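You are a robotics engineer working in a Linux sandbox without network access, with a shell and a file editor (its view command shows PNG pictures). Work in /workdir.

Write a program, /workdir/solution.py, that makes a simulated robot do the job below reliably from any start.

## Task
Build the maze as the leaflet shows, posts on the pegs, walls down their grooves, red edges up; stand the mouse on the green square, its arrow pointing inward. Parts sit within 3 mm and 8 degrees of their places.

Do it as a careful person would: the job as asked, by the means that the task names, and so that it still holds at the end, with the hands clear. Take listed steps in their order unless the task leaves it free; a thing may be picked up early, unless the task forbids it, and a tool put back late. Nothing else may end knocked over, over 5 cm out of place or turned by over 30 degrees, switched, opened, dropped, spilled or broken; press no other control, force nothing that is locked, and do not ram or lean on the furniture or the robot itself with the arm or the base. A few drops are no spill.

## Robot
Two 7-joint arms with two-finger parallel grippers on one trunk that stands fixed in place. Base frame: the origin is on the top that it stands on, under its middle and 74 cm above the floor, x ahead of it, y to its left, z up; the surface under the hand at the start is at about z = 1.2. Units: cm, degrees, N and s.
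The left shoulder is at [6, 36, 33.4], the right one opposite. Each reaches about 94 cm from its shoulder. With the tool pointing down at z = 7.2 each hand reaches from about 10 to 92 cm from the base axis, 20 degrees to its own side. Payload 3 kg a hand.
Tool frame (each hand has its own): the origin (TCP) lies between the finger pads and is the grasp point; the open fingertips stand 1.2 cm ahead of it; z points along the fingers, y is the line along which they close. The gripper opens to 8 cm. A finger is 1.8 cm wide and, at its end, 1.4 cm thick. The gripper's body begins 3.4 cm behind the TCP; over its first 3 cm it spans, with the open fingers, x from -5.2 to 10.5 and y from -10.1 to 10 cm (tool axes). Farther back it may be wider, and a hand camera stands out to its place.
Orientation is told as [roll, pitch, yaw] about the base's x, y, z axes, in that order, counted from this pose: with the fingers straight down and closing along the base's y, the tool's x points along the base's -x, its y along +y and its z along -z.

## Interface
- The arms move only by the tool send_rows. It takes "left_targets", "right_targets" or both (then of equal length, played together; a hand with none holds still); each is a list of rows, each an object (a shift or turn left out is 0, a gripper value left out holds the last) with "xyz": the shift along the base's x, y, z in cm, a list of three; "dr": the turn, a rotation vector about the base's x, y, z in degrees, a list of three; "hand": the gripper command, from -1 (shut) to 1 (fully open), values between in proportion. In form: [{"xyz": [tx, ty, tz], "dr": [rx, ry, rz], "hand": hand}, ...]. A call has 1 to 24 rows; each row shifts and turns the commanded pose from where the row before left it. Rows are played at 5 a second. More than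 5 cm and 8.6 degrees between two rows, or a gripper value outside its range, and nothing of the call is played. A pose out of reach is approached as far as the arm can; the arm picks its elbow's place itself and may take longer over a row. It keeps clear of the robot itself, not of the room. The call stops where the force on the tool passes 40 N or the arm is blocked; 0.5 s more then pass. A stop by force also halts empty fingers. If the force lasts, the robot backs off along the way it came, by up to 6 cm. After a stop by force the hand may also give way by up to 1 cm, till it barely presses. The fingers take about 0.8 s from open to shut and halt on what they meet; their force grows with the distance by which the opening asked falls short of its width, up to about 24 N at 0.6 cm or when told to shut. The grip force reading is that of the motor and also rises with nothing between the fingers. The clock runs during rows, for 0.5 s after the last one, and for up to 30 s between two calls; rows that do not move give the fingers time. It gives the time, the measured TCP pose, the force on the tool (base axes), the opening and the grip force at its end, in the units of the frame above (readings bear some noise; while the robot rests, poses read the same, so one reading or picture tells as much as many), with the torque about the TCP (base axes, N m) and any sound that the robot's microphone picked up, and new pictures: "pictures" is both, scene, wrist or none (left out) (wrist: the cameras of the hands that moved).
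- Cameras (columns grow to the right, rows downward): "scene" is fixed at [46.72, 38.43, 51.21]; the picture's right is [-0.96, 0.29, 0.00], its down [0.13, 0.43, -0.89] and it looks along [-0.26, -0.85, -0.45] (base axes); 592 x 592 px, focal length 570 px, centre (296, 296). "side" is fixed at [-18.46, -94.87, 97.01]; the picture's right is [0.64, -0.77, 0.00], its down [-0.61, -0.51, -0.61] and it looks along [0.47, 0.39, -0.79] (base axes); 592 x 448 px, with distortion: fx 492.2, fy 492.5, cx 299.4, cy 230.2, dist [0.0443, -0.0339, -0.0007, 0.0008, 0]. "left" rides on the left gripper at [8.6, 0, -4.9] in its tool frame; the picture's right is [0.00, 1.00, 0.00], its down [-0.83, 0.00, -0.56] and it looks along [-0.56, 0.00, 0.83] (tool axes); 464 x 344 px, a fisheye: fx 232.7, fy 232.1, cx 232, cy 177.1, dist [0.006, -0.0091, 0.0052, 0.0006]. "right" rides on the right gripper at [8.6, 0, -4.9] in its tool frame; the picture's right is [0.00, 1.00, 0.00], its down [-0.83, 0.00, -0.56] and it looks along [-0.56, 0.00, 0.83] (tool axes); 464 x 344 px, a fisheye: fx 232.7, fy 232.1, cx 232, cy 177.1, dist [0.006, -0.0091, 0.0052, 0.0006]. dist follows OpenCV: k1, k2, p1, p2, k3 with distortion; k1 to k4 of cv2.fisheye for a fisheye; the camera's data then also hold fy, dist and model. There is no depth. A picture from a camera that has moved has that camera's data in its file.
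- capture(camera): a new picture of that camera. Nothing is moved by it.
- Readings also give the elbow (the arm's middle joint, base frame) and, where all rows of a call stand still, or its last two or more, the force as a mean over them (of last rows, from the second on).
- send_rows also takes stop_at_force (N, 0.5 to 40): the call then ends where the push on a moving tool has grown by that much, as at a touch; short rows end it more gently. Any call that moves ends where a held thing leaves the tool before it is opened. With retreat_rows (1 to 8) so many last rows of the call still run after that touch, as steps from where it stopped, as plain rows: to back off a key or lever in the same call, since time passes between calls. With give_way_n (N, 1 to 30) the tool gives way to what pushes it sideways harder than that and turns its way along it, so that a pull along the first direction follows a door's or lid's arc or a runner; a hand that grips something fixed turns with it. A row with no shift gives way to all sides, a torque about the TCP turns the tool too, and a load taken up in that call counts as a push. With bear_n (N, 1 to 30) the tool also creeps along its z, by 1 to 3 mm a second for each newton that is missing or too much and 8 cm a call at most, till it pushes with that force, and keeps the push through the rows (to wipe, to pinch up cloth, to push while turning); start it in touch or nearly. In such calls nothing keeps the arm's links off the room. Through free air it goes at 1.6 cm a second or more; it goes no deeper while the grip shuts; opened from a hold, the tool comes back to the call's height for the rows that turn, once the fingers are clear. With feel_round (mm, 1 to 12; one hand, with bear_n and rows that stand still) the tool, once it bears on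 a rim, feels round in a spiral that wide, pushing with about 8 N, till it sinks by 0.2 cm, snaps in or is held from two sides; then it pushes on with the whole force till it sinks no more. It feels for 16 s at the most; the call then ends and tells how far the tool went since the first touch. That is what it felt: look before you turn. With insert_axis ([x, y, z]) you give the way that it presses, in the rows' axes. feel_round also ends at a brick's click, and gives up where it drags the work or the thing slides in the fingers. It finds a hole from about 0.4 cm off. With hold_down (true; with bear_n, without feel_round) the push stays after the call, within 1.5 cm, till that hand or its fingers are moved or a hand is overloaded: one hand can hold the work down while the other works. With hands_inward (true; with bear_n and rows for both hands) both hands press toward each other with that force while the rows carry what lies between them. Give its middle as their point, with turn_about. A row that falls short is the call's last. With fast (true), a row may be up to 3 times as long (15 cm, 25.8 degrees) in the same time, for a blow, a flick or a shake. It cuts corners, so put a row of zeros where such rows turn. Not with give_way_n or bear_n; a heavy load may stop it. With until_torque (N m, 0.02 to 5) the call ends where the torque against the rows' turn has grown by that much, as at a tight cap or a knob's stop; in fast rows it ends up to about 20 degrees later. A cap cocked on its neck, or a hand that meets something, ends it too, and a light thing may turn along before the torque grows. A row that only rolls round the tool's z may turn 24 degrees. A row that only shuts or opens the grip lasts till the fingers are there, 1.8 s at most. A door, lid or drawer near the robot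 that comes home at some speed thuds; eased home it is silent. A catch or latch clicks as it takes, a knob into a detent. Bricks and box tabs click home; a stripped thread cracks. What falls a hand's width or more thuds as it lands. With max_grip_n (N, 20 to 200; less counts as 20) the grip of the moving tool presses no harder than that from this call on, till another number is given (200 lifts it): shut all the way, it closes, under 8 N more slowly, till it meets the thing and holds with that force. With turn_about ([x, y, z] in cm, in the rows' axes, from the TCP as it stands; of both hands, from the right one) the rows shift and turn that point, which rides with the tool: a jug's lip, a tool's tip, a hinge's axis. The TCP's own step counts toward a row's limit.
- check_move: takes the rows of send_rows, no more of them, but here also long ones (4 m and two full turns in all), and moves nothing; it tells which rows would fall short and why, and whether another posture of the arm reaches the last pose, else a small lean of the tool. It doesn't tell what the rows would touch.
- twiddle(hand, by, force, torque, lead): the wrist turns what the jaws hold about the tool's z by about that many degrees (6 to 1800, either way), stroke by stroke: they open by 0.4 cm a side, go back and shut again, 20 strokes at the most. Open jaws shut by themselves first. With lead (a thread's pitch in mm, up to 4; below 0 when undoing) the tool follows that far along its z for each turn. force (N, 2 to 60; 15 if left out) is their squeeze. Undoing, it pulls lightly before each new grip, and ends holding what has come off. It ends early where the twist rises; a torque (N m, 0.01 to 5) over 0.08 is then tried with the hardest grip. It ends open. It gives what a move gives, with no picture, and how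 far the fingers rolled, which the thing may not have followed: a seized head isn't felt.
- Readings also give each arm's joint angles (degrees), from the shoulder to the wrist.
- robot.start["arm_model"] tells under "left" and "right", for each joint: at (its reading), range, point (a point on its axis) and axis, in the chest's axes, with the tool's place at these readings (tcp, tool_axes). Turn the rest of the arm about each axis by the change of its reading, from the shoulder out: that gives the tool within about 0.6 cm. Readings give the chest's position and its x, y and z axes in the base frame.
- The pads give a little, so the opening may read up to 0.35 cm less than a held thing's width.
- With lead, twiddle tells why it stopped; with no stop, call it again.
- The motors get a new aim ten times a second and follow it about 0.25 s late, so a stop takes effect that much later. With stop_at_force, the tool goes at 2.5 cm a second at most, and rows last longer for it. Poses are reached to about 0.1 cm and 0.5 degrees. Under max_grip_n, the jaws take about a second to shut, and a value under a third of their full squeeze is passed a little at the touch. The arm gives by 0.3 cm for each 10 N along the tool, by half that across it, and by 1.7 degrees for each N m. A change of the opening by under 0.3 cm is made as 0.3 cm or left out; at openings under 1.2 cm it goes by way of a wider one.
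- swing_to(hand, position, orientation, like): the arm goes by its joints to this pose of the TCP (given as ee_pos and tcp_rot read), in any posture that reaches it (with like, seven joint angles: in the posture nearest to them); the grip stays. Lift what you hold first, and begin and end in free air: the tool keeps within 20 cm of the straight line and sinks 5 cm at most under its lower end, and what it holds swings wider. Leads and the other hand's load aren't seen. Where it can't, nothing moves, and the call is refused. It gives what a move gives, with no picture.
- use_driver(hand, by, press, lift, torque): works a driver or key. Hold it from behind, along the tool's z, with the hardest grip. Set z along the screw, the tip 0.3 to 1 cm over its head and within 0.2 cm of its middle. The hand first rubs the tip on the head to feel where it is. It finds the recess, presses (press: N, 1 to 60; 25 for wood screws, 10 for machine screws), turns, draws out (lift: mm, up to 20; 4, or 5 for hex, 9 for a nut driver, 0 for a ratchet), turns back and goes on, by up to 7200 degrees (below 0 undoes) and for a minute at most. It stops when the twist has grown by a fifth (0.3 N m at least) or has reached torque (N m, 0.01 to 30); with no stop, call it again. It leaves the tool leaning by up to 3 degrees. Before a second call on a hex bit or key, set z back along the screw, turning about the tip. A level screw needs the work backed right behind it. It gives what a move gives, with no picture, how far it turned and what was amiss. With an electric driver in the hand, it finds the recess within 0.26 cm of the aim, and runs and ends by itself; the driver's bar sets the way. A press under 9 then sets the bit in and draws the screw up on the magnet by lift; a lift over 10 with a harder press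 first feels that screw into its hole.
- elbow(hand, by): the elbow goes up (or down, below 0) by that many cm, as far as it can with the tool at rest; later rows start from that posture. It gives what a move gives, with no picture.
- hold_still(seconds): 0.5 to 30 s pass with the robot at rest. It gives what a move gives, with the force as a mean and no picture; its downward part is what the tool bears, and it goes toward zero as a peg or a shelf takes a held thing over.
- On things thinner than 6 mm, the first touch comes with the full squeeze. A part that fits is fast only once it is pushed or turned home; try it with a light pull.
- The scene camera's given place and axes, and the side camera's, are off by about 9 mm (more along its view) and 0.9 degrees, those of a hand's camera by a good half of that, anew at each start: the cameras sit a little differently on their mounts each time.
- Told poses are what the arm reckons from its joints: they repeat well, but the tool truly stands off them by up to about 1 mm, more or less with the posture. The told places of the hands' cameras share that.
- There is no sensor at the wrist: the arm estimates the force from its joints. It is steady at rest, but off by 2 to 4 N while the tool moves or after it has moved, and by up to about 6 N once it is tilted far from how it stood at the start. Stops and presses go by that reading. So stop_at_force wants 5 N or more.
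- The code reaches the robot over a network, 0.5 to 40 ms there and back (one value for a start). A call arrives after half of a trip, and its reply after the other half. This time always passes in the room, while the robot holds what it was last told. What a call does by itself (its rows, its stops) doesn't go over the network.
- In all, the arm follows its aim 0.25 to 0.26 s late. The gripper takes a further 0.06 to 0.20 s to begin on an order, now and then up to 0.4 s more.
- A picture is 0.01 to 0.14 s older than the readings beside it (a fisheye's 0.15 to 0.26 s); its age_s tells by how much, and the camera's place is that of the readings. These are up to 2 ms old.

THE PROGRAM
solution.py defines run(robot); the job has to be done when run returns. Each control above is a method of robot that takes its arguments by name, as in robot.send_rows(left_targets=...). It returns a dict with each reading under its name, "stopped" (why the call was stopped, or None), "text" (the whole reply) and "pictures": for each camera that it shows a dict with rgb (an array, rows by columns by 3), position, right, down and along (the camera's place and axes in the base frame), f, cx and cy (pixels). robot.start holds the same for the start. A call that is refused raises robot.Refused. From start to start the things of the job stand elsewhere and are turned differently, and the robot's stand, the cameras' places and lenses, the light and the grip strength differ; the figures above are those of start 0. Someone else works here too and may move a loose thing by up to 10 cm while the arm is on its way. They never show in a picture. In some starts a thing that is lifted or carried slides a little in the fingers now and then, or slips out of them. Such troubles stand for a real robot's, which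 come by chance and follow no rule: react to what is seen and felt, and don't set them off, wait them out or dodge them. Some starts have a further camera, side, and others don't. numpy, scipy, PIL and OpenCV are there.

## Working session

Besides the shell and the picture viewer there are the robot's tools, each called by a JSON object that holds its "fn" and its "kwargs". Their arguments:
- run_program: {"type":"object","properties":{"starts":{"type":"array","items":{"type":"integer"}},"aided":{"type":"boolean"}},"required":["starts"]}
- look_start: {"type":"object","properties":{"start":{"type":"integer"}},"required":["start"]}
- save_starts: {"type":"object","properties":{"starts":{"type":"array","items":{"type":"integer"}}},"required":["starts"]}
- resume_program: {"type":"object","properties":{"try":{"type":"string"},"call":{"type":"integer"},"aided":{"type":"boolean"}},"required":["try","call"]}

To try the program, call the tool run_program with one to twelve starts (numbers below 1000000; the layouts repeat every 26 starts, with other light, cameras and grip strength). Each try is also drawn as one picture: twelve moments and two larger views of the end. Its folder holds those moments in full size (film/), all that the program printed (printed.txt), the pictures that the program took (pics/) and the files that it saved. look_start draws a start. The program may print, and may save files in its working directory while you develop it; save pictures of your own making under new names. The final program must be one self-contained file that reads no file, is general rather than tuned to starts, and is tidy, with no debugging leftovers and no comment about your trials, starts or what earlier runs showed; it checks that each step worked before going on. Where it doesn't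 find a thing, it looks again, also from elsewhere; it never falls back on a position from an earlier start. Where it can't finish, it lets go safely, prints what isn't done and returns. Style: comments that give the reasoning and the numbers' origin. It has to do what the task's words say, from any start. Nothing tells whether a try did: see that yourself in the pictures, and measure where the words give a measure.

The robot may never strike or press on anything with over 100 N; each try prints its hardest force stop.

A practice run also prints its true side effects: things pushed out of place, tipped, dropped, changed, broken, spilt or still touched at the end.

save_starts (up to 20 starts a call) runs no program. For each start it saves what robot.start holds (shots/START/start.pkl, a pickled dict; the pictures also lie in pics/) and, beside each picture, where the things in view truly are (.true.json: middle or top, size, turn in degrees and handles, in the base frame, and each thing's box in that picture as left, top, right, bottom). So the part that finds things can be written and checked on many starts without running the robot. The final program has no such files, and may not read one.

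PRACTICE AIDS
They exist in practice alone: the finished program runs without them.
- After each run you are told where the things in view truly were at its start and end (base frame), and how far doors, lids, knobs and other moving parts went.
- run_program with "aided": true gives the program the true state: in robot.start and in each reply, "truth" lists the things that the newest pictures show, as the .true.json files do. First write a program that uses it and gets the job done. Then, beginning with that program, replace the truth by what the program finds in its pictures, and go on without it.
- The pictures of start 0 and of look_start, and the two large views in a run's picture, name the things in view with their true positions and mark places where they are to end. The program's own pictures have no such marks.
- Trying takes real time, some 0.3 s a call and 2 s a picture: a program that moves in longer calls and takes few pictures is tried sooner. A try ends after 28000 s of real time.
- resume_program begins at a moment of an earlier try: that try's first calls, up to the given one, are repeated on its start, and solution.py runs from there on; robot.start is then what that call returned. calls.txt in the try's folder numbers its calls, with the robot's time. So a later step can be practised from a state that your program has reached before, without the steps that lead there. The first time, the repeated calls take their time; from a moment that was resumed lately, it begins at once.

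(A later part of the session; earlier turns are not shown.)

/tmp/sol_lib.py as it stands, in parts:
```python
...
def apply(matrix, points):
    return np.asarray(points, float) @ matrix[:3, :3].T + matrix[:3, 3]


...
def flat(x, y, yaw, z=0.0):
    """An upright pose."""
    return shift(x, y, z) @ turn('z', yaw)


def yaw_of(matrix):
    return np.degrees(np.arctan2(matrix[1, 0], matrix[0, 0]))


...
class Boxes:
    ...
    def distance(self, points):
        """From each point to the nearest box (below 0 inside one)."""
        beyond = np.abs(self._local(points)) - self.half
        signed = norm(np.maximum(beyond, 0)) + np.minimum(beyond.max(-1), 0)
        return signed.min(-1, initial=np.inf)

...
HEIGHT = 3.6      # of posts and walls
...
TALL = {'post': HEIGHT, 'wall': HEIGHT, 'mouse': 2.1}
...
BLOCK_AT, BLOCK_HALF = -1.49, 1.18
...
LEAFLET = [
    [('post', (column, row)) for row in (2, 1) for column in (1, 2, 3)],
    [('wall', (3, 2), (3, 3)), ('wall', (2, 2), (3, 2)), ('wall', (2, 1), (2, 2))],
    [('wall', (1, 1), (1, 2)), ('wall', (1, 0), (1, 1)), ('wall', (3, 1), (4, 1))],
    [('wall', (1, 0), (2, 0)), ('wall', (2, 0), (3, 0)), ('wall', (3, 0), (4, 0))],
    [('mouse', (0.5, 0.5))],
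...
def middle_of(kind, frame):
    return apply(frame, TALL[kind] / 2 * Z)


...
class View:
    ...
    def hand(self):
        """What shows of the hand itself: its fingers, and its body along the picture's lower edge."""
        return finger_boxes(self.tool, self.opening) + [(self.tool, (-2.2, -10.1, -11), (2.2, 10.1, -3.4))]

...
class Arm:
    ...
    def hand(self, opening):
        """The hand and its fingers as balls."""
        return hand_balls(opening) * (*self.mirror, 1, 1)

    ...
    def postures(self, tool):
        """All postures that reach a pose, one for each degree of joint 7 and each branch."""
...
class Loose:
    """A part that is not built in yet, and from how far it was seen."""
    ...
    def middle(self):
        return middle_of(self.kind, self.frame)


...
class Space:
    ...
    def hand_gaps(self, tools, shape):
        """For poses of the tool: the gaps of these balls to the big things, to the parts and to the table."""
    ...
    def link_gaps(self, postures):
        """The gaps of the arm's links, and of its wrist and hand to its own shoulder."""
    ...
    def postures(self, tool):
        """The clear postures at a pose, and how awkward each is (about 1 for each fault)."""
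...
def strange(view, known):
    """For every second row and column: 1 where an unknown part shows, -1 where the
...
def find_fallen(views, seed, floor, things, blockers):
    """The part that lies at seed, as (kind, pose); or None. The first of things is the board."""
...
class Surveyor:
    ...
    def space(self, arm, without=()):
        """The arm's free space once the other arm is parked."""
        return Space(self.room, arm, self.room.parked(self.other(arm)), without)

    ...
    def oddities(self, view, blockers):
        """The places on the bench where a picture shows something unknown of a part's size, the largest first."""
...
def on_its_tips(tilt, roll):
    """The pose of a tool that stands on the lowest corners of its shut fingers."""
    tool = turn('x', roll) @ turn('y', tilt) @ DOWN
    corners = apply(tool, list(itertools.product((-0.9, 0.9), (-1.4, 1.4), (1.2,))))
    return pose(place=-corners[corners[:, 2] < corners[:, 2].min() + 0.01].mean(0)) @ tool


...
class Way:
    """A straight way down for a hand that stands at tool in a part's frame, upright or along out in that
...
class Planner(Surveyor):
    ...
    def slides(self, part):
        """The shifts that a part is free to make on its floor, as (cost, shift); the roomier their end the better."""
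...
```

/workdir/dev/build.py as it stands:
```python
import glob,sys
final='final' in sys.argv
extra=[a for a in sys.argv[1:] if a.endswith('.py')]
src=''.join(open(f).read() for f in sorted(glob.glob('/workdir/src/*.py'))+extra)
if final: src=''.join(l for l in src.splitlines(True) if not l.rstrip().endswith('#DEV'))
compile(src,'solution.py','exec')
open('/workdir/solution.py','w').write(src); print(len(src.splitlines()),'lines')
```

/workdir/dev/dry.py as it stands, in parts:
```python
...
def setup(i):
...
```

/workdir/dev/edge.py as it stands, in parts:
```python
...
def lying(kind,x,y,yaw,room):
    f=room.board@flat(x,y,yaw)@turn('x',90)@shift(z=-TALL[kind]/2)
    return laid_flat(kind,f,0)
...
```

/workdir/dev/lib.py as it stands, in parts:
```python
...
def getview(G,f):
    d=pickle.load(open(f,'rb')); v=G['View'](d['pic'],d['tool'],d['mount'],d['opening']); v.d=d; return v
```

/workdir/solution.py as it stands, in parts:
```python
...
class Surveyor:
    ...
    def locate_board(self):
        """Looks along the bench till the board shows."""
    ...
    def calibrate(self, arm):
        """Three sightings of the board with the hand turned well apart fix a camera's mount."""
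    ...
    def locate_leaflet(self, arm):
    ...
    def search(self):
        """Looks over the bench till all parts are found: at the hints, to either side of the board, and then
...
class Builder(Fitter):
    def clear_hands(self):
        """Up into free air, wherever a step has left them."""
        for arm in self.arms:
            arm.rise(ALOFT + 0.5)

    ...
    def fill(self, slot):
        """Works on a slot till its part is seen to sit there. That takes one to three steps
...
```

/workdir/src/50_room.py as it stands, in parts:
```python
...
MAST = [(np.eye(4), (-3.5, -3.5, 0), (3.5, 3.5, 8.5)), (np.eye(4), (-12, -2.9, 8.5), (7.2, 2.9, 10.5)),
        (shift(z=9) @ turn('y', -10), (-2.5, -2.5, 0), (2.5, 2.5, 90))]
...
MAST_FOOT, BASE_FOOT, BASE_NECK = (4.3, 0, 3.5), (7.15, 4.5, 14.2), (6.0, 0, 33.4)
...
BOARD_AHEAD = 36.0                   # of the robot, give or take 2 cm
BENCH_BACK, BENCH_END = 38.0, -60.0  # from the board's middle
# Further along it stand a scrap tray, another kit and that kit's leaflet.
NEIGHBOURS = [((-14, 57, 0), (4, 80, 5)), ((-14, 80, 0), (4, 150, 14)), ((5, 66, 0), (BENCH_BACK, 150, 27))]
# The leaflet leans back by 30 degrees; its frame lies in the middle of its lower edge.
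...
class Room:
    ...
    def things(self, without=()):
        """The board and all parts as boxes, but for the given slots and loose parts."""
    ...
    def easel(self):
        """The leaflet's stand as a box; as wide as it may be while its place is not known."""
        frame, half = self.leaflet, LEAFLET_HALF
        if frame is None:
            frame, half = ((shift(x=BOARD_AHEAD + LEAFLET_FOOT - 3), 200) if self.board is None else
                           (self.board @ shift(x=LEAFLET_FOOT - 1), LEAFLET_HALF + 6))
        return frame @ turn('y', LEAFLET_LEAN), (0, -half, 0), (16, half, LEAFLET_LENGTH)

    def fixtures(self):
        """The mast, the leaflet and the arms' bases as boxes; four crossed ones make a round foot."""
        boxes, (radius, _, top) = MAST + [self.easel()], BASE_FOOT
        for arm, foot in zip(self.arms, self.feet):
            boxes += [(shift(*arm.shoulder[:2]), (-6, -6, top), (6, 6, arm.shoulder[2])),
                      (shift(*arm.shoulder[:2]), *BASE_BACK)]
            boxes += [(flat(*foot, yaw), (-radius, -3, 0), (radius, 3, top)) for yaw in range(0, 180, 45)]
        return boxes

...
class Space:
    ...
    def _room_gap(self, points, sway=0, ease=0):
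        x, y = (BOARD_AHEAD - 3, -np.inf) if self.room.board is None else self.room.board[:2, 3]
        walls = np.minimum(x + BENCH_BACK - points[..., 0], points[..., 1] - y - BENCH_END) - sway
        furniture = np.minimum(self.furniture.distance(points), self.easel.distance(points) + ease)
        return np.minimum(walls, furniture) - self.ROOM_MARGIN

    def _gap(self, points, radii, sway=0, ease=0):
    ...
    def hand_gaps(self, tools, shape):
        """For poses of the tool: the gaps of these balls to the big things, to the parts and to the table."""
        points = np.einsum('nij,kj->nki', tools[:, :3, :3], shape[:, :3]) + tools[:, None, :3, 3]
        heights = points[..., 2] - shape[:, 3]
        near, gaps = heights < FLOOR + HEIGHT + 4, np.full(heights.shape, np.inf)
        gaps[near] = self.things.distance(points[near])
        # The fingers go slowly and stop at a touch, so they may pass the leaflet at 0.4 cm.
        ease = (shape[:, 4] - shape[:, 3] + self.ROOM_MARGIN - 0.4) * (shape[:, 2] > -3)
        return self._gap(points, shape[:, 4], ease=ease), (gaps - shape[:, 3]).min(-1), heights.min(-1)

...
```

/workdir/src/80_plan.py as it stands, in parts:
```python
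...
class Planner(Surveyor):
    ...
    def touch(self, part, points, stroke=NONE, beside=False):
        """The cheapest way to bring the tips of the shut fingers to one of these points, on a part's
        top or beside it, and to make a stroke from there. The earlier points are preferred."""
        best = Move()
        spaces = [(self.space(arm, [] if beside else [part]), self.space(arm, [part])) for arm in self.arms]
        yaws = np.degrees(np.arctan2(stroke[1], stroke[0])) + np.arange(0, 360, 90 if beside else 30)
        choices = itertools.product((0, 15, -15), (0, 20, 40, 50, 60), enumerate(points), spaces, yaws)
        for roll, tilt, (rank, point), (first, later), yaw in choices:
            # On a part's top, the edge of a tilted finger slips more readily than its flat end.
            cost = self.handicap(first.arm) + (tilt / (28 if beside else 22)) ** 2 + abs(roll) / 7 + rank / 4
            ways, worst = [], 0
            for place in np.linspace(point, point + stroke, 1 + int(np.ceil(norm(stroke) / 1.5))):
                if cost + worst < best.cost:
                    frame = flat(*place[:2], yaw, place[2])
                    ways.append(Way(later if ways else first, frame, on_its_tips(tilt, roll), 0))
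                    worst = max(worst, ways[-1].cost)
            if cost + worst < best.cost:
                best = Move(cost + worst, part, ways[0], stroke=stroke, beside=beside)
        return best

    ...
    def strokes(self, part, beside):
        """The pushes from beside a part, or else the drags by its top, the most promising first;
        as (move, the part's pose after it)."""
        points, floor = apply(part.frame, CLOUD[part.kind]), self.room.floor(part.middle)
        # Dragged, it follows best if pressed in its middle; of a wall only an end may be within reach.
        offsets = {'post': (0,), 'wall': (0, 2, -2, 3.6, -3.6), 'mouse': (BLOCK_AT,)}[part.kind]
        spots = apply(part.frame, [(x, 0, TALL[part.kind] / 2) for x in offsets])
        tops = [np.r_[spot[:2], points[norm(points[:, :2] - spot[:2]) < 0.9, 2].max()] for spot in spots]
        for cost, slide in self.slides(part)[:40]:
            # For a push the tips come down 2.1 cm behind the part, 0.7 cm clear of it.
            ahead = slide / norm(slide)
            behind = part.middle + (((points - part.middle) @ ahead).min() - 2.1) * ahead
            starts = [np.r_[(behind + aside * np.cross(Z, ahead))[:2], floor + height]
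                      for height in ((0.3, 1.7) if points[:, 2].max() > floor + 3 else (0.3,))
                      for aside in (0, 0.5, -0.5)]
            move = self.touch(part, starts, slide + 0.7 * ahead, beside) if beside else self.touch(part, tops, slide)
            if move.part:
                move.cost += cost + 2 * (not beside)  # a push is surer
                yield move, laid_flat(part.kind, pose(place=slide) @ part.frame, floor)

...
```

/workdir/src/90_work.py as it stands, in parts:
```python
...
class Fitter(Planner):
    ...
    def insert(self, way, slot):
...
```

```bash
cd /workdir && cat src/40_arm.py; cat src/10_geometry.py | sed -n 55,96p
```

```text
# ---------------------------------------------------------------------------
# An arm: its joints, its shape and its moves
# ---------------------------------------------------------------------------

class Failed(Exception):
    """A step did not work; the text says which."""


class Stuck(Failed):
    """No step is possible with what is known."""


class Slipped(Exception):
    """A part has left the fingers at this pose."""

    def __init__(self, kind, frame):
        super().__init__(f'a {kind} slipped out of the fingers')
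        self.kind, self.frame = kind, frame


class Held:
    """A part in a hand that stands at tool in the part's frame: the grip, the opening that the
    fingers read on it, and its pose in the tool's frame, both as expected and as last seen."""

    def __init__(self, grip, width, tool):
        self.kind, self.grip, self.width = grip.kind, grip, width
        self.expected = self.frame = inv(tool)
        self.slid = False
        self.offers = 0  # how often it was held out to the other hand


def about(axis, angles):
    """Rotation matrices about y or z for an array of angles in radians."""
    cos, sin, zero = np.cos(angles), np.sin(angles), np.zeros_like(angles)
    rows = ([cos, -sin, zero, sin, cos, zero, zero, zero, zero + 1] if axis == 'z' else
            [cos, zero, sin, zero, zero + 1, zero, -sin, zero, cos])
    return np.stack(rows, -1).reshape(-1, 3, 3)


def balls(xs, ys, zs, radius, more=0):
    """Rows of x, y, z, the true radius, and the radius that the robot keeps off its own body."""
    return [(x, y, z, radius, radius + more) for x in xs for y in ys for z in zs]


# The right hand in the tool's frame, from pictures of one hand by the other;
# what the robot adds was felt out with check_move.
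BULK = np.array(
    balls((0,), np.linspace(-8, 8, 7), (-5.7, -8.6), 2.3, 0.6)                        # the body
    + balls((-5.1,), (-1.2, 1.2), (-4.7, -7.8), 0.4, 0.5)                             # the box on its back
    + balls((9.3,), (0,), (-6.2,), 2.4) + balls((5.5,), (0,), (-7.6,), 1.2)           # the camera on its stalk
    + balls((0,), (0,), (-13.5, -19, -23), 4.6, 0.3)                                  # the wrist
    + balls((0,), (-6.3,), (-13.5,), 2.6, 0.3))
HAND = np.vstack([
    BULK,
    balls((-5.1, -3.5), (-1.2, 0, 1.2), (-4.7, -6.25), 0.4),       # that box's faces, too close for a wall to pass
    balls((-1.9, 1.9), np.linspace(-9.7, 9.7, 11), (-3.8,), 0.4),  # the body's lower edges
    balls((-1.9, 1.9), (-9.7, 9.7), (-6,), 0.75, 0.2),             # its ends
    balls((-1, 1), (-9.7, 9.7), (-11,), 0, 0.6)])                  # the corners over them

# Either hand as boxes, 0.6 cm larger than life: body, back, camera and wrist.
HAND_BOXES = [((-2.9, -10.7, -11.5), (2.9, 10.7, -2.8)), ((-6.1, -2.2, -8.8), (0, 2.2, -3.7)),
              ((0, -3, -9.4), (12.3, 3, -3.2)), ((-5.2, -5.2, -28), (5.2, 5.2, -8.5)),
              ((-3.2, -9.5, -17), (3.2, 9.5, -10))]


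@functools.lru_cache(256)
def hand_balls(opening):
    """The right hand with its fingers."""
    result = []
    for sign in (1, -1):
        for z, thick in ((1.0, 0.2), (1.0, 1.2), (0.2, 0.2), (0.2, 1.2), (-0.6, 0.2), (-0.6, 1.2),
                         (-1.6, 1.8), (-2.6, 2.35)):
            result += balls((-0.7, 0, 0.7), (sign * (opening / 2 + thick),), (z,), 0.2, 0.7)
    return np.vstack([HAND, result])


def hands_apart(first, second):
    """The gap between two hands, each given as (the tool's pose, opening)."""
    gaps = []
    for (tool, opening), (other, other_opening) in ((first, second), (second, first)):
        boxes = Boxes(finger_boxes(tool, opening) + [(tool, *box) for box in HAND_BOXES])
        shape = hand_balls(other_opening)
        gaps.append((boxes.distance(apply(other, shape[:, :3])) - shape[:, 3]).min())
    return min(gaps)


def part_balls(kind, frame):
    """A held part as balls; frame is its pose in the tool's frame."""
    (half_x, half_y), radius = HALF[kind], 0.3
    result = np.array(balls(np.linspace(radius - half_x, half_x - radius, 2 + int(half_x)),
                            (radius - half_y, half_y - radius), (radius, TALL[kind] - radius), radius))
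    result[:, :3] = apply(frame, result[:, :3])
    return result


class Arm:
    # Link lengths, as robot.start['arm_model'] tells them: shoulder to elbow, the
    # elbow's offset, elbow to wrist, the wrist's offset, wrist to TCP.
    UPPER, CROOK, FORE, OFFSET, HAND_LENGTH = 31.6, 8.25, 38.4, 8.8, 20.7
    # The balls of links(): wrist (2), forearm (4), elbow (3), upper arm (2), shoulder (2).
    LINK_RADII = np.array([4.8, 4.5, 3.5, 3.5, 6, 6, 5.7, 5.7, 5.7, 6, 6, 5.8, 5.8])

    def __init__(self, robot, side):
        self.robot, self.side, self.reading = robot, side, robot.hold_still(seconds=0.5)
        model = robot.start['arm_model'][side]
        self.shoulder = np.add(robot.start['chest position'], model['point'][0])
        self.range = np.array(model['range'])
        # The left arm is the right one's mirror image, so it counts its joints 1, 3, 5 and 7 the other way round.
        self.mirror = np.array([1, np.sign(model['axis'][0][2]), 1])
        self.sense = np.where(np.arange(7) % 2, 1, self.mirror[1])
        self.told_mount = inv(self.tool) @ camera_pose(self.picture())
        self.mount = self.told_mount  # until the camera is calibrated
        self.held = None

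    # -- readings --

    @property
    def tool(self):
        return (pose(place=self.reading[self.side + '_ee_pos'])
                @ turn('xyz', self.reading[self.side + '_tcp_rot']) @ DOWN)

    @property
    def joints(self):
        return np.array(self.reading[self.side + '_joint angles'])

    @property
    def opening(self):
        return self.reading[self.side + '_grip_width']

    @property
    def blocked(self):
        """Whether the last call ended because a link met something."""
        return 'blocked' in (self.reading['stopped'] or '')

    def read(self, reading):
        self.reading = reading
        if self.held and self.opening < self.held.width - 0.5:
            log('SLIPPED', self) #DEV
            # Only fingers that shut all the way are empty; they may also have slid to a narrower place.
            held, self.held = self.held, None
            self.jaws(0)
            if self.opening < 0.2:
                raise Slipped(held.kind, self.tool @ held.frame)
            held.width, held.slid, self.held = self.opening, True, held
            raise Failed(f'the {held.kind} has shifted in the fingers')

    def hand(self, opening):
        """The hand and its fingers as balls."""
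        return hand_balls(opening) * (*self.mirror, 1, 1)

    def shape(self):
        """The same as they are now, with what they hold."""
        held = [part_balls(self.held.kind, self.held.frame)] if self.held else []
        return np.vstack([self.hand(self.opening)] + held)

    # -- kinematics --

    def chain(self, postures):
        """For rows of joint angles: how five links are turned, where elbow and wrist are, and the tool's poses."""
        q = np.radians(np.atleast_2d(postures) * self.sense).T
        root = about('z', q[0])
        upper = root @ about('y', q[1]) @ about('z', q[2])
        fore = upper @ about('y', q[3])
        wrist = fore @ about('z', q[4])
        hand = wrist @ about('y', q[5])
        elbow = self.shoulder + upper @ [self.CROOK, 0, self.UPPER]
        centre = elbow + fore @ [-self.CROOK, 0, self.FORE]
        tools = np.tile(np.eye(4), (q.shape[1], 1, 1))
        tools[:, :3, :3] = hand @ about('z', q[6])
        tools[:, :3, 3] = centre + hand @ [-self.OFFSET, 0, self.HAND_LENGTH]
        return root, upper, fore, wrist, hand, elbow, centre, tools

    def links(self, postures):
        """For rows of joint angles: the tool's poses and the middles of the links' balls."""
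        root, upper, _, wrist, _, elbow, centre, tools = self.chain(postures)
        middles = ([centre + wrist @ (at * self.mirror)
                    for at in ([0, 0, 0], [0, 7, 0], [0, 8, -9], [0, 6, -16], [0, 0, -24], [0, 0, -32])]
                   + [elbow + upper @ [0, y, 0] for y in (0, -5.5, 5.5)]
                   + [self.shoulder + upper @ [0, 0, z] for z in (22, 12)]
                   + [self.shoulder + root @ [0, y, 0] for y in (-7, 7)])
        return tools, np.stack(middles, 1)

    def freedom(self, postures):
        """The Jacobian's least singular value, in m and radians. Under about 0.05 the
        joints have to race for a small move, and the robot refuses to carry things."""
        root, upper, fore, wrist, hand, elbow, centre, tools = self.chain(postures)
        axes = np.stack([root @ Z, root @ Y, upper @ Z, upper @ Y, fore @ Z, wrist @ Y, hand @ Z], 1)
        tcp = tools[:, :3, 3]
        levers = np.stack([tcp - point for point in [self.shoulder] * 3 + [elbow, centre, centre, tcp]], 1)
        jacobian = np.concatenate([np.cross(axes, levers) / 100, axes], -1)
        return np.sqrt(np.abs(np.linalg.eigvalsh(jacobian.transpose(0, 2, 1) @ jacobian)[:, 0]))

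    def postures(self, tool):
        """All postures that reach a pose, one for each degree of joint 7 and each branch."""
        q7 = np.radians(np.arange(*self.range[6]) * self.sense[6])
        hand = tool[:3, :3] @ about('z', -q7)
        back = (self.shoulder - tool[:3, 3]) @ hand + [-self.OFFSET, 0, self.HAND_LENGTH]
        upper, fore = np.hypot(self.CROOK, self.UPPER), np.hypot(self.CROOK, self.FORE)
        found = []
        with np.errstate(invalid='ignore'):
            # The distance from wrist to shoulder sets the elbow, its direction joints 5 and 6.
            q4 = (np.arccos((norm(back) ** 2 - upper ** 2 - fore ** 2) / (2 * upper * fore))
                  + np.arctan2(self.CROOK, self.UPPER) + np.arctan2(self.CROOK, self.FORE))
            seen = -(about('y', -q4) @ [self.CROOK, 0, self.UPPER] + [-self.CROOK, 0, self.FORE])
            lean = np.arcsin(-back[:, 1] / seen[:, 0])
            for q5, side in itertools.product((lean, np.pi - lean), (1, -1)):
                q6 = np.arctan2(seen[:, 0] * np.cos(q5), seen[:, 2]) - np.arctan2(back[:, 0], back[:, 2])
                rest = hand @ about('y', -q6) @ about('z', -q5) @ about('y', -q4)
                found.append(np.c_[np.arctan2(side * rest[:, 1, 2], side * rest[:, 0, 2]),
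                                   side * np.arccos(rest[:, 2, 2]),
                                   np.arctan2(side * rest[:, 2, 1], -side * rest[:, 2, 0]), q4, q5, q6, q7])
            found = np.degrees(np.vstack(found)) * self.sense
            found[:, :6] = (found[:, :6] + 180) % 360 - 180
            # The elbow is straight at 27 degrees.
            return found[(self.play(found).min(1) > 1.5) & (found[:, 3] > 35)]

    def play(self, postures):
        """How far each joint is from its ends."""
        return np.minimum(postures - self.range[:, 0], self.range[:, 1] - postures)

    # -- moves --

    def rows_to(self, target, stride):
        """Rows along the straight line from the measured pose to target."""
        tool = self.tool
        way, swing = target[:3, 3] - tool[:3, 3], untwist(target @ inv(tool))[3:]
        count = int(np.ceil(max(norm(way) / stride, norm(swing) / min(8, 5 * stride), 1)))
        return [{'xyz': (way / count).tolist(), 'dr': (swing / count).tolist()}] * count

    def play_rows(self, rows, **options):
        """Tells whether all rows were played."""
        for first in range(0, len(rows), 24):
            try:
                self.read(self.robot.send_rows(**{self.side + '_targets': rows[first:first + 24]}, **options))
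            except self.robot.Refused as refusal:
                raise Failed(f'a move of the {self.side} arm was refused: {refusal}')
            log('rows', self) #DEV
            if self.reading['stopped']:
                return False
        return True

    def can_reach(self, target):
        """Whether the robot itself finds the straight move to a pose clear."""
        row = {'xyz': (target[:3, 3] - self.tool[:3, 3]).tolist(), 'dr': untwist(target @ inv(self.tool))[3:].tolist()}
        text = self.robot.check_move(**{self.side + '_targets': [row]})['text']
        if 'short' in text: note('check_move:', text, self.joints.round().tolist(), target[:3, 3].round(1)) #DEV
        return 'short' not in text

    def move(self, target, stride=2.0, **options):
        """A straight move; tells whether it got there."""
        return (self.play_rows(self.rows_to(target, stride), **options)
                and norm(self.tool[:3, 3] - target[:3, 3]) < 0.5)

    def settle(self, target):
        """Moves on till the readings meet target as well as the joints' friction lets them."""
        for _ in range(3):
            if norm(self.tool[:3, 3] - target[:3, 3]) < 0.05 and angle_between(self.tool, target) < 0.35:
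                break
            if not self.move(target, 1.0, stop_at_force=10):
                raise Failed('the hand was held up where it should be free')

    def rise(self, height):
        """Straight up till the TCP is this high."""
        for _ in range(3):
            if self.tool[2, 3] < height - 0.5:
                self.move(shift(z=height - self.tool[2, 3]) @ self.tool, 1.5)

    def swing(self, posture, halvings=3):
        """Goes by the joints to a posture; tells whether it got there. The robot takes
        the halves of many a swing that it refuses whole, and the shortest as straight moves."""
        tool = self.links(posture)[0][0]
        angles = Rotation.from_matrix((tool @ DOWN)[:3, :3]).as_euler('xyz', degrees=True)
        try:
            self.read(self.robot.swing_to(hand=self.side, position=tool[:3, 3].tolist(),
                                          orientation=angles.tolist(), like=list(map(float, posture))))
        except self.robot.Refused:
            note('REFUSED swing', self.side, self.joints.round().tolist(), np.round(posture).tolist(), tool[:3, 3].round(1), angles.round(), halvings) #DEV
            if halvings:
                return self.swing((self.joints + posture) / 2, halvings - 1) and self.swing(posture, halvings - 1)
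            if not (self.can_reach(tool) and self.move(tool)):
                return False
        log('swing(%d)' % np.abs(posture - self.joints).max(), self) #DEV
        if self.reading['stopped'] or norm(self.tool[:3, 3] - tool[:3, 3]) > 1:
            raise Failed(f'the {self.side} arm was stopped in a swing: {self.reading["stopped"]}')
        # The arm has a say in where its elbow goes; from a quite different posture, the planned way on is void.
        return np.abs(posture - self.joints).max() < 35

    def jaws(self, opening):
        self.play_rows([{'hand': float(np.clip(opening / 4 - 1, -1, 1))}])

    def picture(self):
        return self.robot.capture(camera=self.side)['pictures'][self.side]

    def look(self):
        """A picture at rest: it is up to 0.26 s old, and the arm follows its aim as late."""
        self.read(self.robot.hold_still(seconds=0.5))
        picture = self.picture()
        view = View(picture, camera_pose(picture) @ inv(self.told_mount), self.mount, self.opening)
        keep(view, picture, self) #DEV
        return view
def yaw_of(matrix):
    return np.degrees(np.arctan2(matrix[1, 0], matrix[0, 0]))


def norm(vector):
    return np.linalg.norm(vector, axis=-1)


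def apart(first, second):
    """The level distance between two poses."""
    return norm(first[:2, 3] - second[:2, 3])


DOWN = pose(np.diag([-1.0, 1.0, -1.0]))  # the tool at roll = pitch = yaw = 0


class Boxes:
    """A set of boxes, each given as (pose, lowest corner, highest corner)."""

    def __init__(self, boxes):
        self.list = list(boxes)
        frames = [inv(frame @ pose(place=np.add(low, high) / 2)) for frame, low, high in self.list]
        self.frames = np.reshape(frames, (-1, 4, 4))
        self.half = np.reshape([np.subtract(high, low) / 2 for _, low, high in self.list], (-1, 3))

    def _local(self, points):
        stacked = points @ self.frames[:, :3, :3].reshape(-1, 3).T
        return stacked.reshape(points.shape[:-1] + (len(self.list), 3)) + self.frames[:, :3, 3]

    def distance(self, points):
        """From each point to the nearest box (below 0 inside one)."""
        beyond = np.abs(self._local(points)) - self.half
        signed = norm(np.maximum(beyond, 0)) + np.minimum(beyond.max(-1), 0)
        return signed.min(-1, initial=np.inf)

    def hide(self, eye, points, grow):
        """Which points lie behind a box; a box that holds the point itself does not count."""
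        start, end, half = self._local(eye), self._local(points), self.half + grow
        with np.errstate(divide='ignore', invalid='ignore'):
            first, second = (-half - start) / (end - start), (half - start) / (end - start)
        enter, leave = np.minimum(first, second).max(-1), np.maximum(first, second).min(-1)
        return ((enter < leave) & (leave > 0) & (leave < 1)).any(-1)
```

```bash
cd /workdir && export OMP_NUM_THREADS=1 && cp -r src dev/src_v4 && python - <<'E'
import sys; sys.path.insert(0,'dev'); from sub import sub
sub('src/50_room.py','''        """The mast, the leaflet and the arms' bases as boxes; four crossed ones make a round foot."""
        boxes, (radius, _, top) = MAST + [self.easel()], BASE_FOOT
''','''        """The mast, the leaflet, the room's walls and the arms' bases as boxes; four crossed ones make a round foot."""
        boxes, (radius, _, top) = MAST + [self.easel()] + [(self.board, *box) for box in CORNER], BASE_FOOT
''')
sub('src/50_room.py','''BENCH_BACK, BENCH_END = 38.0, -60.0  # from the board's middle
''','''BENCH_BACK, BENCH_END = 38.0, -60.0  # from the board's middle
CORNER = [((BENCH_BACK, -70, 0), (BENCH_BACK + 10, 150, 150)), ((-60, BENCH_END - 10, 0), (50, BENCH_END, 150))]
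''')
sub('src/50_room.py','''        furniture = np.minimum(self.furniture.distance(points), self.easel.distance(points) + ease)
        return np.minimum(walls, furniture) - self.ROOM_MARGIN
''','''        smooth = np.minimum(walls, self.easel.distance(points)) + ease
        return np.minimum(smooth, self.furniture.distance(points)) - self.ROOM_MARGIN
''')
sub('src/50_room.py','''so they may pass the leaflet at 0.4 cm.''','''so they may pass the leaflet and the room's walls at 0.4 cm.''')
E
cat > dev/t27.py <<'E'
import sys; sys.path.insert(0,'dev')
from dry import *
import lib, pickle
P=setup(14); room=P.room; room.board=flat(36.473,-38.573,-0.04); room.loose=[]
room.built=[s for st in LEAFLET[:4] for s in st]
G=globals(); ims=[]
for n in (81,83,84,85,88,89):
    v=lib.getview(G,f'runs/060_start1132/v{n:03d}.pkl')
    s=strange(v,room.things()[1:]+room.fixtures())
    print(n,[p.round(1) for p in P.oddities(v,room.fixtures())])
    ims.append(np.kron((s*127+128).astype(np.uint8),np.ones((2,2),np.uint8)))
cv2.imwrite('/tmp/m.png',np.vstack([np.hstack(ims[:3]),np.hstack(ims[3:])]))
vs=[lib.getview(G,f'runs/060_start1132/v{n:03d}.pkl') for n in (84,85,88,89)]
k,f=find_fallen(vs,np.array([72,9,1.8]),0,room.things(),room.fixtures()); print(k,middle_of(k,f),yaw_of(f),f[2,:3])
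E
python dev/t27.py; head -30 dev/feas.py
```

```text
81 [array([71.8,  8.6,  1.8])]
83 [array([70.6,  8.6,  1.8]), array([  5.8, -26.4,   1.8]), array([ 53. , -17.8,   1.8]), array([ 55.2, -38.7,   1.8])]
84 [array([72. ,  8.9,  1.8])]
85 [array([72.3,  8.9,  1.8])]
88 [array([72. ,  8.6,  1.8])]
89 [array([72.1,  8.9,  1.8])]
fallen wall [72.52  8.96  0.44] [-0.03  1.    0.05] area 25.5 shares [0.68, 0.66, 0.46, 0.45]
wall [72.51718334  8.95914511  0.43955878] -96.40828042759858 [-0.02513872  0.99846541  0.0493443 ]
import sys; sys.path.insert(0,'dev')
from lib import *; from truth import *
import time
G=load('80'); globals().update(G)
class Rb:
    def hold_still(self,seconds): return self.start
    def capture(self,camera): return self.start
def world(i):
    r=Rb(); r.start=pickle.load(open(f'shots/{i}/start.pkl','rb'))
    P=Planner(r); room=P.room
    room.board=flat(36.45,YC[i]+0.4,0); room.leaflet=room.board@shift(18,1)
    room.loose=[Loose(k,flat(x,y,a+(90 if k=='mouse' else 0))) for k,x,y,a in things(i)]
    return P
def G2(kind,level):
    out=[]
    tilts=[(0,12,24,-10),(0,12,24,36,48,60,-10,-22),(0,20,40,55,-15,-25)][level]
    offs=[0] if kind!='wall' else [(0,1.8,-1.8),(0,1.8,-1.8,3,-3,3.9,-3.9),(0,3.3,-3.3)][level]
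    mis=[(0,0)] if level<2 else [(r,y) for r in (0,15,-15,26,-26) for y in (0,20,-20,40,-40,60,-60)]
    for t in tilts:
        for o in offs:
            for r,y in mis:
                out.append((abs(t)/40+abs(o)/4+abs(r)/15+abs(y)/20,(t,o,r,y),shift(o,0,2.8+max(t-40,0)/100 if kind!='mouse' else 2.35)@turn('z',y)@turn('x',r)@turn('y',t)@DOWN))
    return sorted(out,key=lambda g:g[0])
WID={'post':1.6,'wall':1.0,'mouse':2.6}
def best(P,kind,frame,level,without,lifts=(0,3,6.5),op=1.0):
    b=(np.inf,)
    for arm in P.arms:
        if norm(frame[:2,3]-arm.shoulder[:2])>100: continue
        sp=P.space(arm,without)
        for c,name,g in G2(kind,level):
```

View /tmp/m.png

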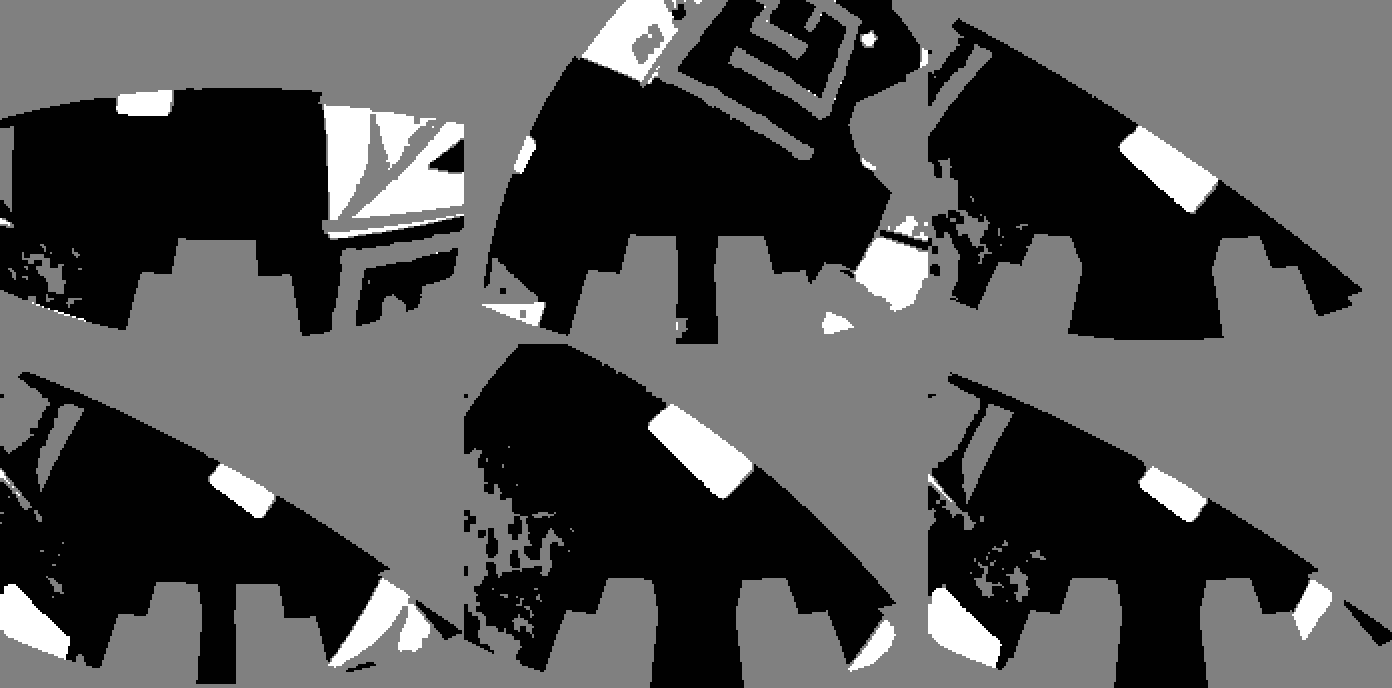

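```bash
cd /workdir && export OMP_NUM_THREADS=1 && (timeout 500 python dev/edge.py a > /tmp/a.txt 2>&1 &  timeout 500 python dev/edge.py b > /tmp/b.txt 2>&1; wait); cat /tmp/a.txt /tmp/b.txt
```

```text
14 wall 35.9 47.6 83 NONE cpu 125
14 wall 36.2 35 90 NONE cpu 135
14 wall 33.5 40 0 PICK 6 cpu 2
14 post 37.3 40 90 NONE cpu 48
14 post 36.2 40 0 D[-11, 2][-83. -11. 140.] PICK 5 cpu 74
14 wall 34 40 90 D[-10, 4][-68.  -5. 137.] PICK 6 cpu 92
14 wall 36.2 -40 90 NONE cpu 125
14 wall 0 -58.2 0 NONE cpu 135
10 wall 0 -58.2 0 NONE cpu 138
```

```bash
cd /workdir && export OMP_NUM_THREADS=1 && python - <<'E'
import sys; sys.path.insert(0,'dev'); from sub import sub
sub('src/80_plan.py','''        # Dragged, it follows best if pressed in its middle; of a wall only an end may be within reach.
        offsets = {'post': (0,), 'wall': (0, 2, -2, 3.6, -3.6), 'mouse': (BLOCK_AT,)}[part.kind]
        spots = apply(part.frame, [(x, 0, TALL[part.kind] / 2) for x in offsets])
''','''        # Dragged, it follows best if pressed in its middle; but only an end or an edge may be within reach.
        offsets = {'post': (0,), 'wall': (0, 2, -2, 3.6, -3.6), 'mouse': (BLOCK_AT,)}[part.kind]
        edges = [] if part.upright or part.kind == 'mouse' else [(0, 0, 0.8), (0, 0, HEIGHT - 0.8)]
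        spots = apply(part.frame, [(x, 0, TALL[part.kind] / 2) for x in offsets] + edges)
''')
E
(timeout 560 python dev/edge.py a > /tmp/a.txt 2>&1 &  timeout 560 python dev/edge.py b > /tmp/b.txt 2>&1; wait); cat /tmp/a.txt /tmp/b.txt
```

```text
14 wall 35.9 47.6 83 NONE cpu 178
14 wall 36.2 35 90 NONE cpu 179
14 wall 33.5 40 0 PICK 6 cpu 3
14 post 37.3 40 90 NONE cpu 90
14 post 36.2 40 0 D[-11, 2][-83. -11. 140.] PICK 5 cpu 94
14 wall 36.2 -40 90 NONE cpu 179
14 wall 0 -58.2 0 NONE cpu 179
10 wall 0 -58.2 0 NONE cpu 185
```

```bash
cd /workdir && export OMP_NUM_THREADS=1 && cat > dev/t28.py <<'E'
import sys; sys.path.insert(0,'dev')
from edge import *
P=setup(14); room=P.room; room.built=[]
part=Loose('wall',lying('wall',36.2,35,90,room)); room.loose=[part]
print(part.middle, [(round(c,1),s.round(1)) for c,s in P.slides(part)[:6]])
for arm in P.arms:
  sp=P.space(arm,[part])
  for tilt in (40,50,60,70):
    for yaw in (0,180):
      for dx in (0,-1):
        f=flat(part.middle[0]+dx,part.middle[1],yaw,1.0)@on_its_tips(tilt,0)
        g=sp.hand_gaps(np.array([f]),arm.hand(0))
        ps=arm.postures(f)
        print(arm.side,tilt,yaw,dx,np.round(g,2).ravel(),len(ps),sp.link_gaps(ps).max().round(1) if len(ps) else None, len(sp.postures(f)[0]), round(Way(sp,flat(part.middle[0]+dx,part.middle[1],yaw,1.0),on_its_tips(tilt,0),0).cost,1))
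E
python dev/t28.py
```

```text
[72.65 -3.6   0.5 ] [(np.float64(-7.3), array([-11.8,   2.3,   0. ])), (np.float64(-7.1), array([-11.1,   4.6,   0. ])), (np.float64(-6.9), array([-12.,   0.,   0.])), (np.float64(-6.7), array([-10. ,   6.7,   0. ])), (np.float64(-6.5), array([-8.,  0.,  0.])), (np.float64(-6.4), array([-7.8,  1.6,  0. ]))]
right 40 0 0 [-18.97  22.37   1.08] 0 None 0 inf
right 40 0 -1 [-17.97  21.4    1.08] 0 None 0 inf
right 40 180 0 [-4.66 15.14  1.08] 370 1.5 112 inf
right 40 180 -1 [-3.66 14.27  1.08] 414 3.6 153 inf
right 50 0 0 [-22.06  23.28   1.08] 0 None 0 inf
right 50 0 -1 [-21.06  22.31   1.08] 0 None 0 inf
right 50 180 0 [-2.49 13.35  1.08] 723 5.4 171 inf
right 50 180 -1 [-1.49 12.49  1.08] 706 5.7 205 inf
right 60 0 0 [-24.61  24.14  -0.09] 0 None 0 inf
right 60 0 -1 [-23.61  23.16  -0.09] 0 None 0 inf
right 60 180 0 [-0.29 11.87 -0.09] 555 7.0 116 inf
right 60 180 -1 [ 0.38 11.   -0.09] 541 7.1 115 inf
right 70 0 0 [-26.53  24.39  -1.33] 0 None 0 inf
right 70 0 -1 [-25.53  23.57  -1.33] 0 None 0 inf
right 70 180 0 [ 0.38 10.88 -1.33] 273 5.4 86 inf
right 70 180 -1 [ 0.39 10.02 -1.33] 275 5.6 89 inf
left 40 0 0 [-18.97  22.37   1.08] 0 None 0 inf
left 40 0 -1 [-17.97  21.4    1.08] 0 None 0 inf
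left 40 180 0 [-4.66 15.14  1.08] 204 2.0 39 inf
left 40 180 -1 [-3.66 14.27  1.08] 217 2.4 45 inf
left 50 0 0 [-22.06  23.28   1.08] 0 None 0 inf
left 50 0 -1 [-21.06  22.31   1.08] 0 None 0 inf
left 50 180 0 [-2.49 12.31  1.08] 274 2.2 28 inf
left 50 180 -1 [-1.49 11.64  1.08] 285 2.7 34 inf
left 60 0 0 [-24.61  24.14  -0.09] 0 None 0 inf
left 60 0 -1 [-23.61  23.16  -0.09] 0 None 0 inf
left 60 180 0 [-0.29 10.46 -0.09] 402 4.1 55 inf
left 60 180 -1 [ 0.38  9.81 -0.09] 440 4.9 72 inf
left 70 0 0 [-26.53  24.39  -1.33] 0 None 0 inf
left 70 0 -1 [-25.53  23.57  -1.33] 0 None 0 inf
left 70 180 0 [ 0.38  9.07 -1.33] 90 4.6 34 inf
left 70 180 -1 [ 0.39  8.45 -1.33] 91 5.0 34 inf
```

```bash
cd /workdir && export OMP_NUM_THREADS=1 && python - <<'E'
import sys; sys.path.insert(0,'dev'); from sub import sub
sub('src/80_plan.py','[(0, 0, 0.8), (0, 0, HEIGHT - 0.8)]','[(0, 0, 0.6), (0, 0, HEIGHT - 0.6)]')
sub('src/80_plan.py','''        choices = itertools.product((0, 15, -15), (0, 20, 40, 50, 60), enumerate(points), spaces, yaws)
''','''        # On a flat part, 57 degrees is the most at which the box on the hand's back clears the table.
        choices = itertools.product((0, 15, -15), (0, 20, 40, 50, 57, 60), enumerate(points), spaces, yaws)
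''')
sub('src/50_room.py','BENCH_BACK, BENCH_END = 38.0, -60.0','BENCH_BACK, BENCH_END = 38.2, -60.0')
E
grep -n "swing_to" runs/060_start1132/calls.txt | awk '$0 ~ / 69[0-9]\./' | head; sed -n 1,3p runs/060_start1132/calls.txt | cut -c1-200
(timeout 400 python dev/edge.py a > /tmp/a.txt 2>&1 &  timeout 400 python dev/edge.py b > /tmp/b.txt 2>&1; wait); cat /tmp/a.txt /tmp/b.txt
```

```text
513:513 695.2 s swing_to
514:514 697.2 s swing_to
516:516 699.8 s swing_to
1 1.0 s hold_still
2 1.1 s capture
3 2.1 s hold_still
14 wall 35.9 47.6 83 D[-11, -1][  84.    3. -155.] PICK 6 cpu 95
14 wall 36.2 35 90 D[-11, 2][-81.   8. 149.] PICK 7 cpu 84
14 wall 33.5 40 0 PICK 6 cpu 3
14 post 37.3 40 90 D[-11, 0][-90.   0. 156.] PICK 5 cpu 65
14 post 36.2 40 0 D[-11, 2][-83. -11. 140.] PICK 5 cpu 91
14 wall 36.2 -40 90 D[-11, 0][-86.   0. 158.] PICK 6 cpu 96
14 wall 0 -58.2 0 D[-2, 11][-35.  49.  65.] PICK 7 cpu 101
10 wall 0 -58.2 0 D[2, 11][-39.  47.  72.] PICK 7 cpu 97
6 wall 0 -58.2 0 D[0, 11][-44.  44.  82.] PICK 6 cpu 93
```

```bash
cd /workdir && cat > dev/x20.py <<'E'


def _build(self):
    self.clear_hands()
    arm = self.locate_board()
    slot = ('wall', (3, 0), (4, 0))
    self.room.built = [s for step in LEAFLET[:4] for s in step if s != slot]
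    self.calibrate(arm)
    self.locate_leaflet(arm)
    self.hints.append(np.array([62., -3, 20]))
    self.search()
    self.fill(slot)
    self.fill(LEAFLET[4][0])
Builder.build = _build
E
python dev/build.py dev/x20.py; grep -n "^LEAFLET =" -A8 solution.py
```

```text
2476 lines
158:LEAFLET = [
159-    [('post', (column, row)) for row in (2, 1) for column in (1, 2, 3)],
160-    [('wall', (3, 2), (3, 3)), ('wall', (2, 2), (3, 2)), ('wall', (2, 1), (2, 2))],
161-    [('wall', (1, 1), (1, 2)), ('wall', (1, 0), (1, 1)), ('wall', (3, 1), (4, 1))],
162-    [('wall', (1, 0), (2, 0)), ('wall', (2, 0), (3, 0)), ('wall', (3, 0), (4, 0))],
163-    [('mouse', (0.5, 0.5))],
164-]
165-# What its step 1 shows as standing already: the rim's posts and three of its sides.
166-RIM = ([('post', (column, row)) for column in range(5) for row in range(4)
```

{"fn": "resume_program", "kwargs": {"try": "060_start1132", "call": 515}}

```text
start 1132: the program ran to its end; ended at 2033 s after 700 calls; force stops 0; side effects: none; picture: runs/061_start1132/film.png
truly, at the start (base frame, cm): maze post middle [36.0, -80.8, 1.8], turned -68.0 degrees; maze post middle [26.2, 1.1, 1.8], turned 53.0 degrees; maze post middle [32.4, -62.7, 1.8], turned -133.0 degrees; maze post middle [11.0, -25.2, 1.8], turned -166.0 degrees; maze post middle [38.8, -88.0, 1.8], turned -127.0 degrees; maze post middle [13.3, -15.1, 1.8], turned -154.0 degrees; maze wall middle [19.3, -10.0, 1.8], turned -107.0 degrees; maze wall middle [6.3, -72.9, 1.8], turned -62.0 degrees; maze wall middle [11.1, 4.1, 1.8], turned 11.0 degrees; maze wall middle [17.3, -74.9, 1.8], turned 137.0 degrees; maze wall middle [51.1, -3.2, 1.8], turned -151.0 degrees; maze wall middle [55.1, -72.7, 1.8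], turned -31.0 degrees; maze wall middle [35.0, -3.8, 1.8], turned -32.0 degrees; maze wall middle [24.3, -73.3, 1.8], turned 100.0 degrees; maze wall middle [44.3, -11.9, 1.8], turned -117.0 degrees; robot mouse middle [15.8, -59.7, 1.1], turned -20.0 degrees
truly, at the end (base frame, cm): maze post middle [31.6, -38.6, 3.0], turned 0.0 degrees; maze post middle [31.6, -48.2, 3.0], turned -1.0 degrees; maze post middle [41.2, -38.6, 3.0], turned 90.0 degrees; maze post middle [41.2, -48.2, 3.0], turned 0.0 degrees; maze post middle [31.6, -29.0, 3.0], turned 180.0 degrees; maze post middle [41.2, -29.0, 3.0], turned -90.0 degrees; maze wall middle [26.7, -29.0, 3.0], turned -180.0 degrees; maze wall middle [22.0, -43.3, 3.0], turned -90.0 degrees; maze wall middle [22.0, -33.8, 3.0], turned 90.0 degrees; maze wall middle [36.4, -29.0, 3.0], turned 180.0 degrees; maze wall middle [54.4, -24.9, 3.6], turned -180.0 degrees; maze wall middle [36.5, -38.7, 3.0], turned 0.0 degrees; maze wall middle [46.0, -48.2, 3.0], turned 0.0 degrees; maze wall middle [31.6, -53.0, 3.0], turned 90.0 degrees; maze wall middle [41.2, -43.4, 3.0], turned 90.0 degrees; robot mouse middle [15.8, -59.7, 1.1], turned -20.0 degrees
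Searching: a wall slipped out of the fingers.
Not finished: no wall is within reach. Still to be put in: wall at [(3, 0), (4, 0)], mouse at [(0.5, 0.5)]
```

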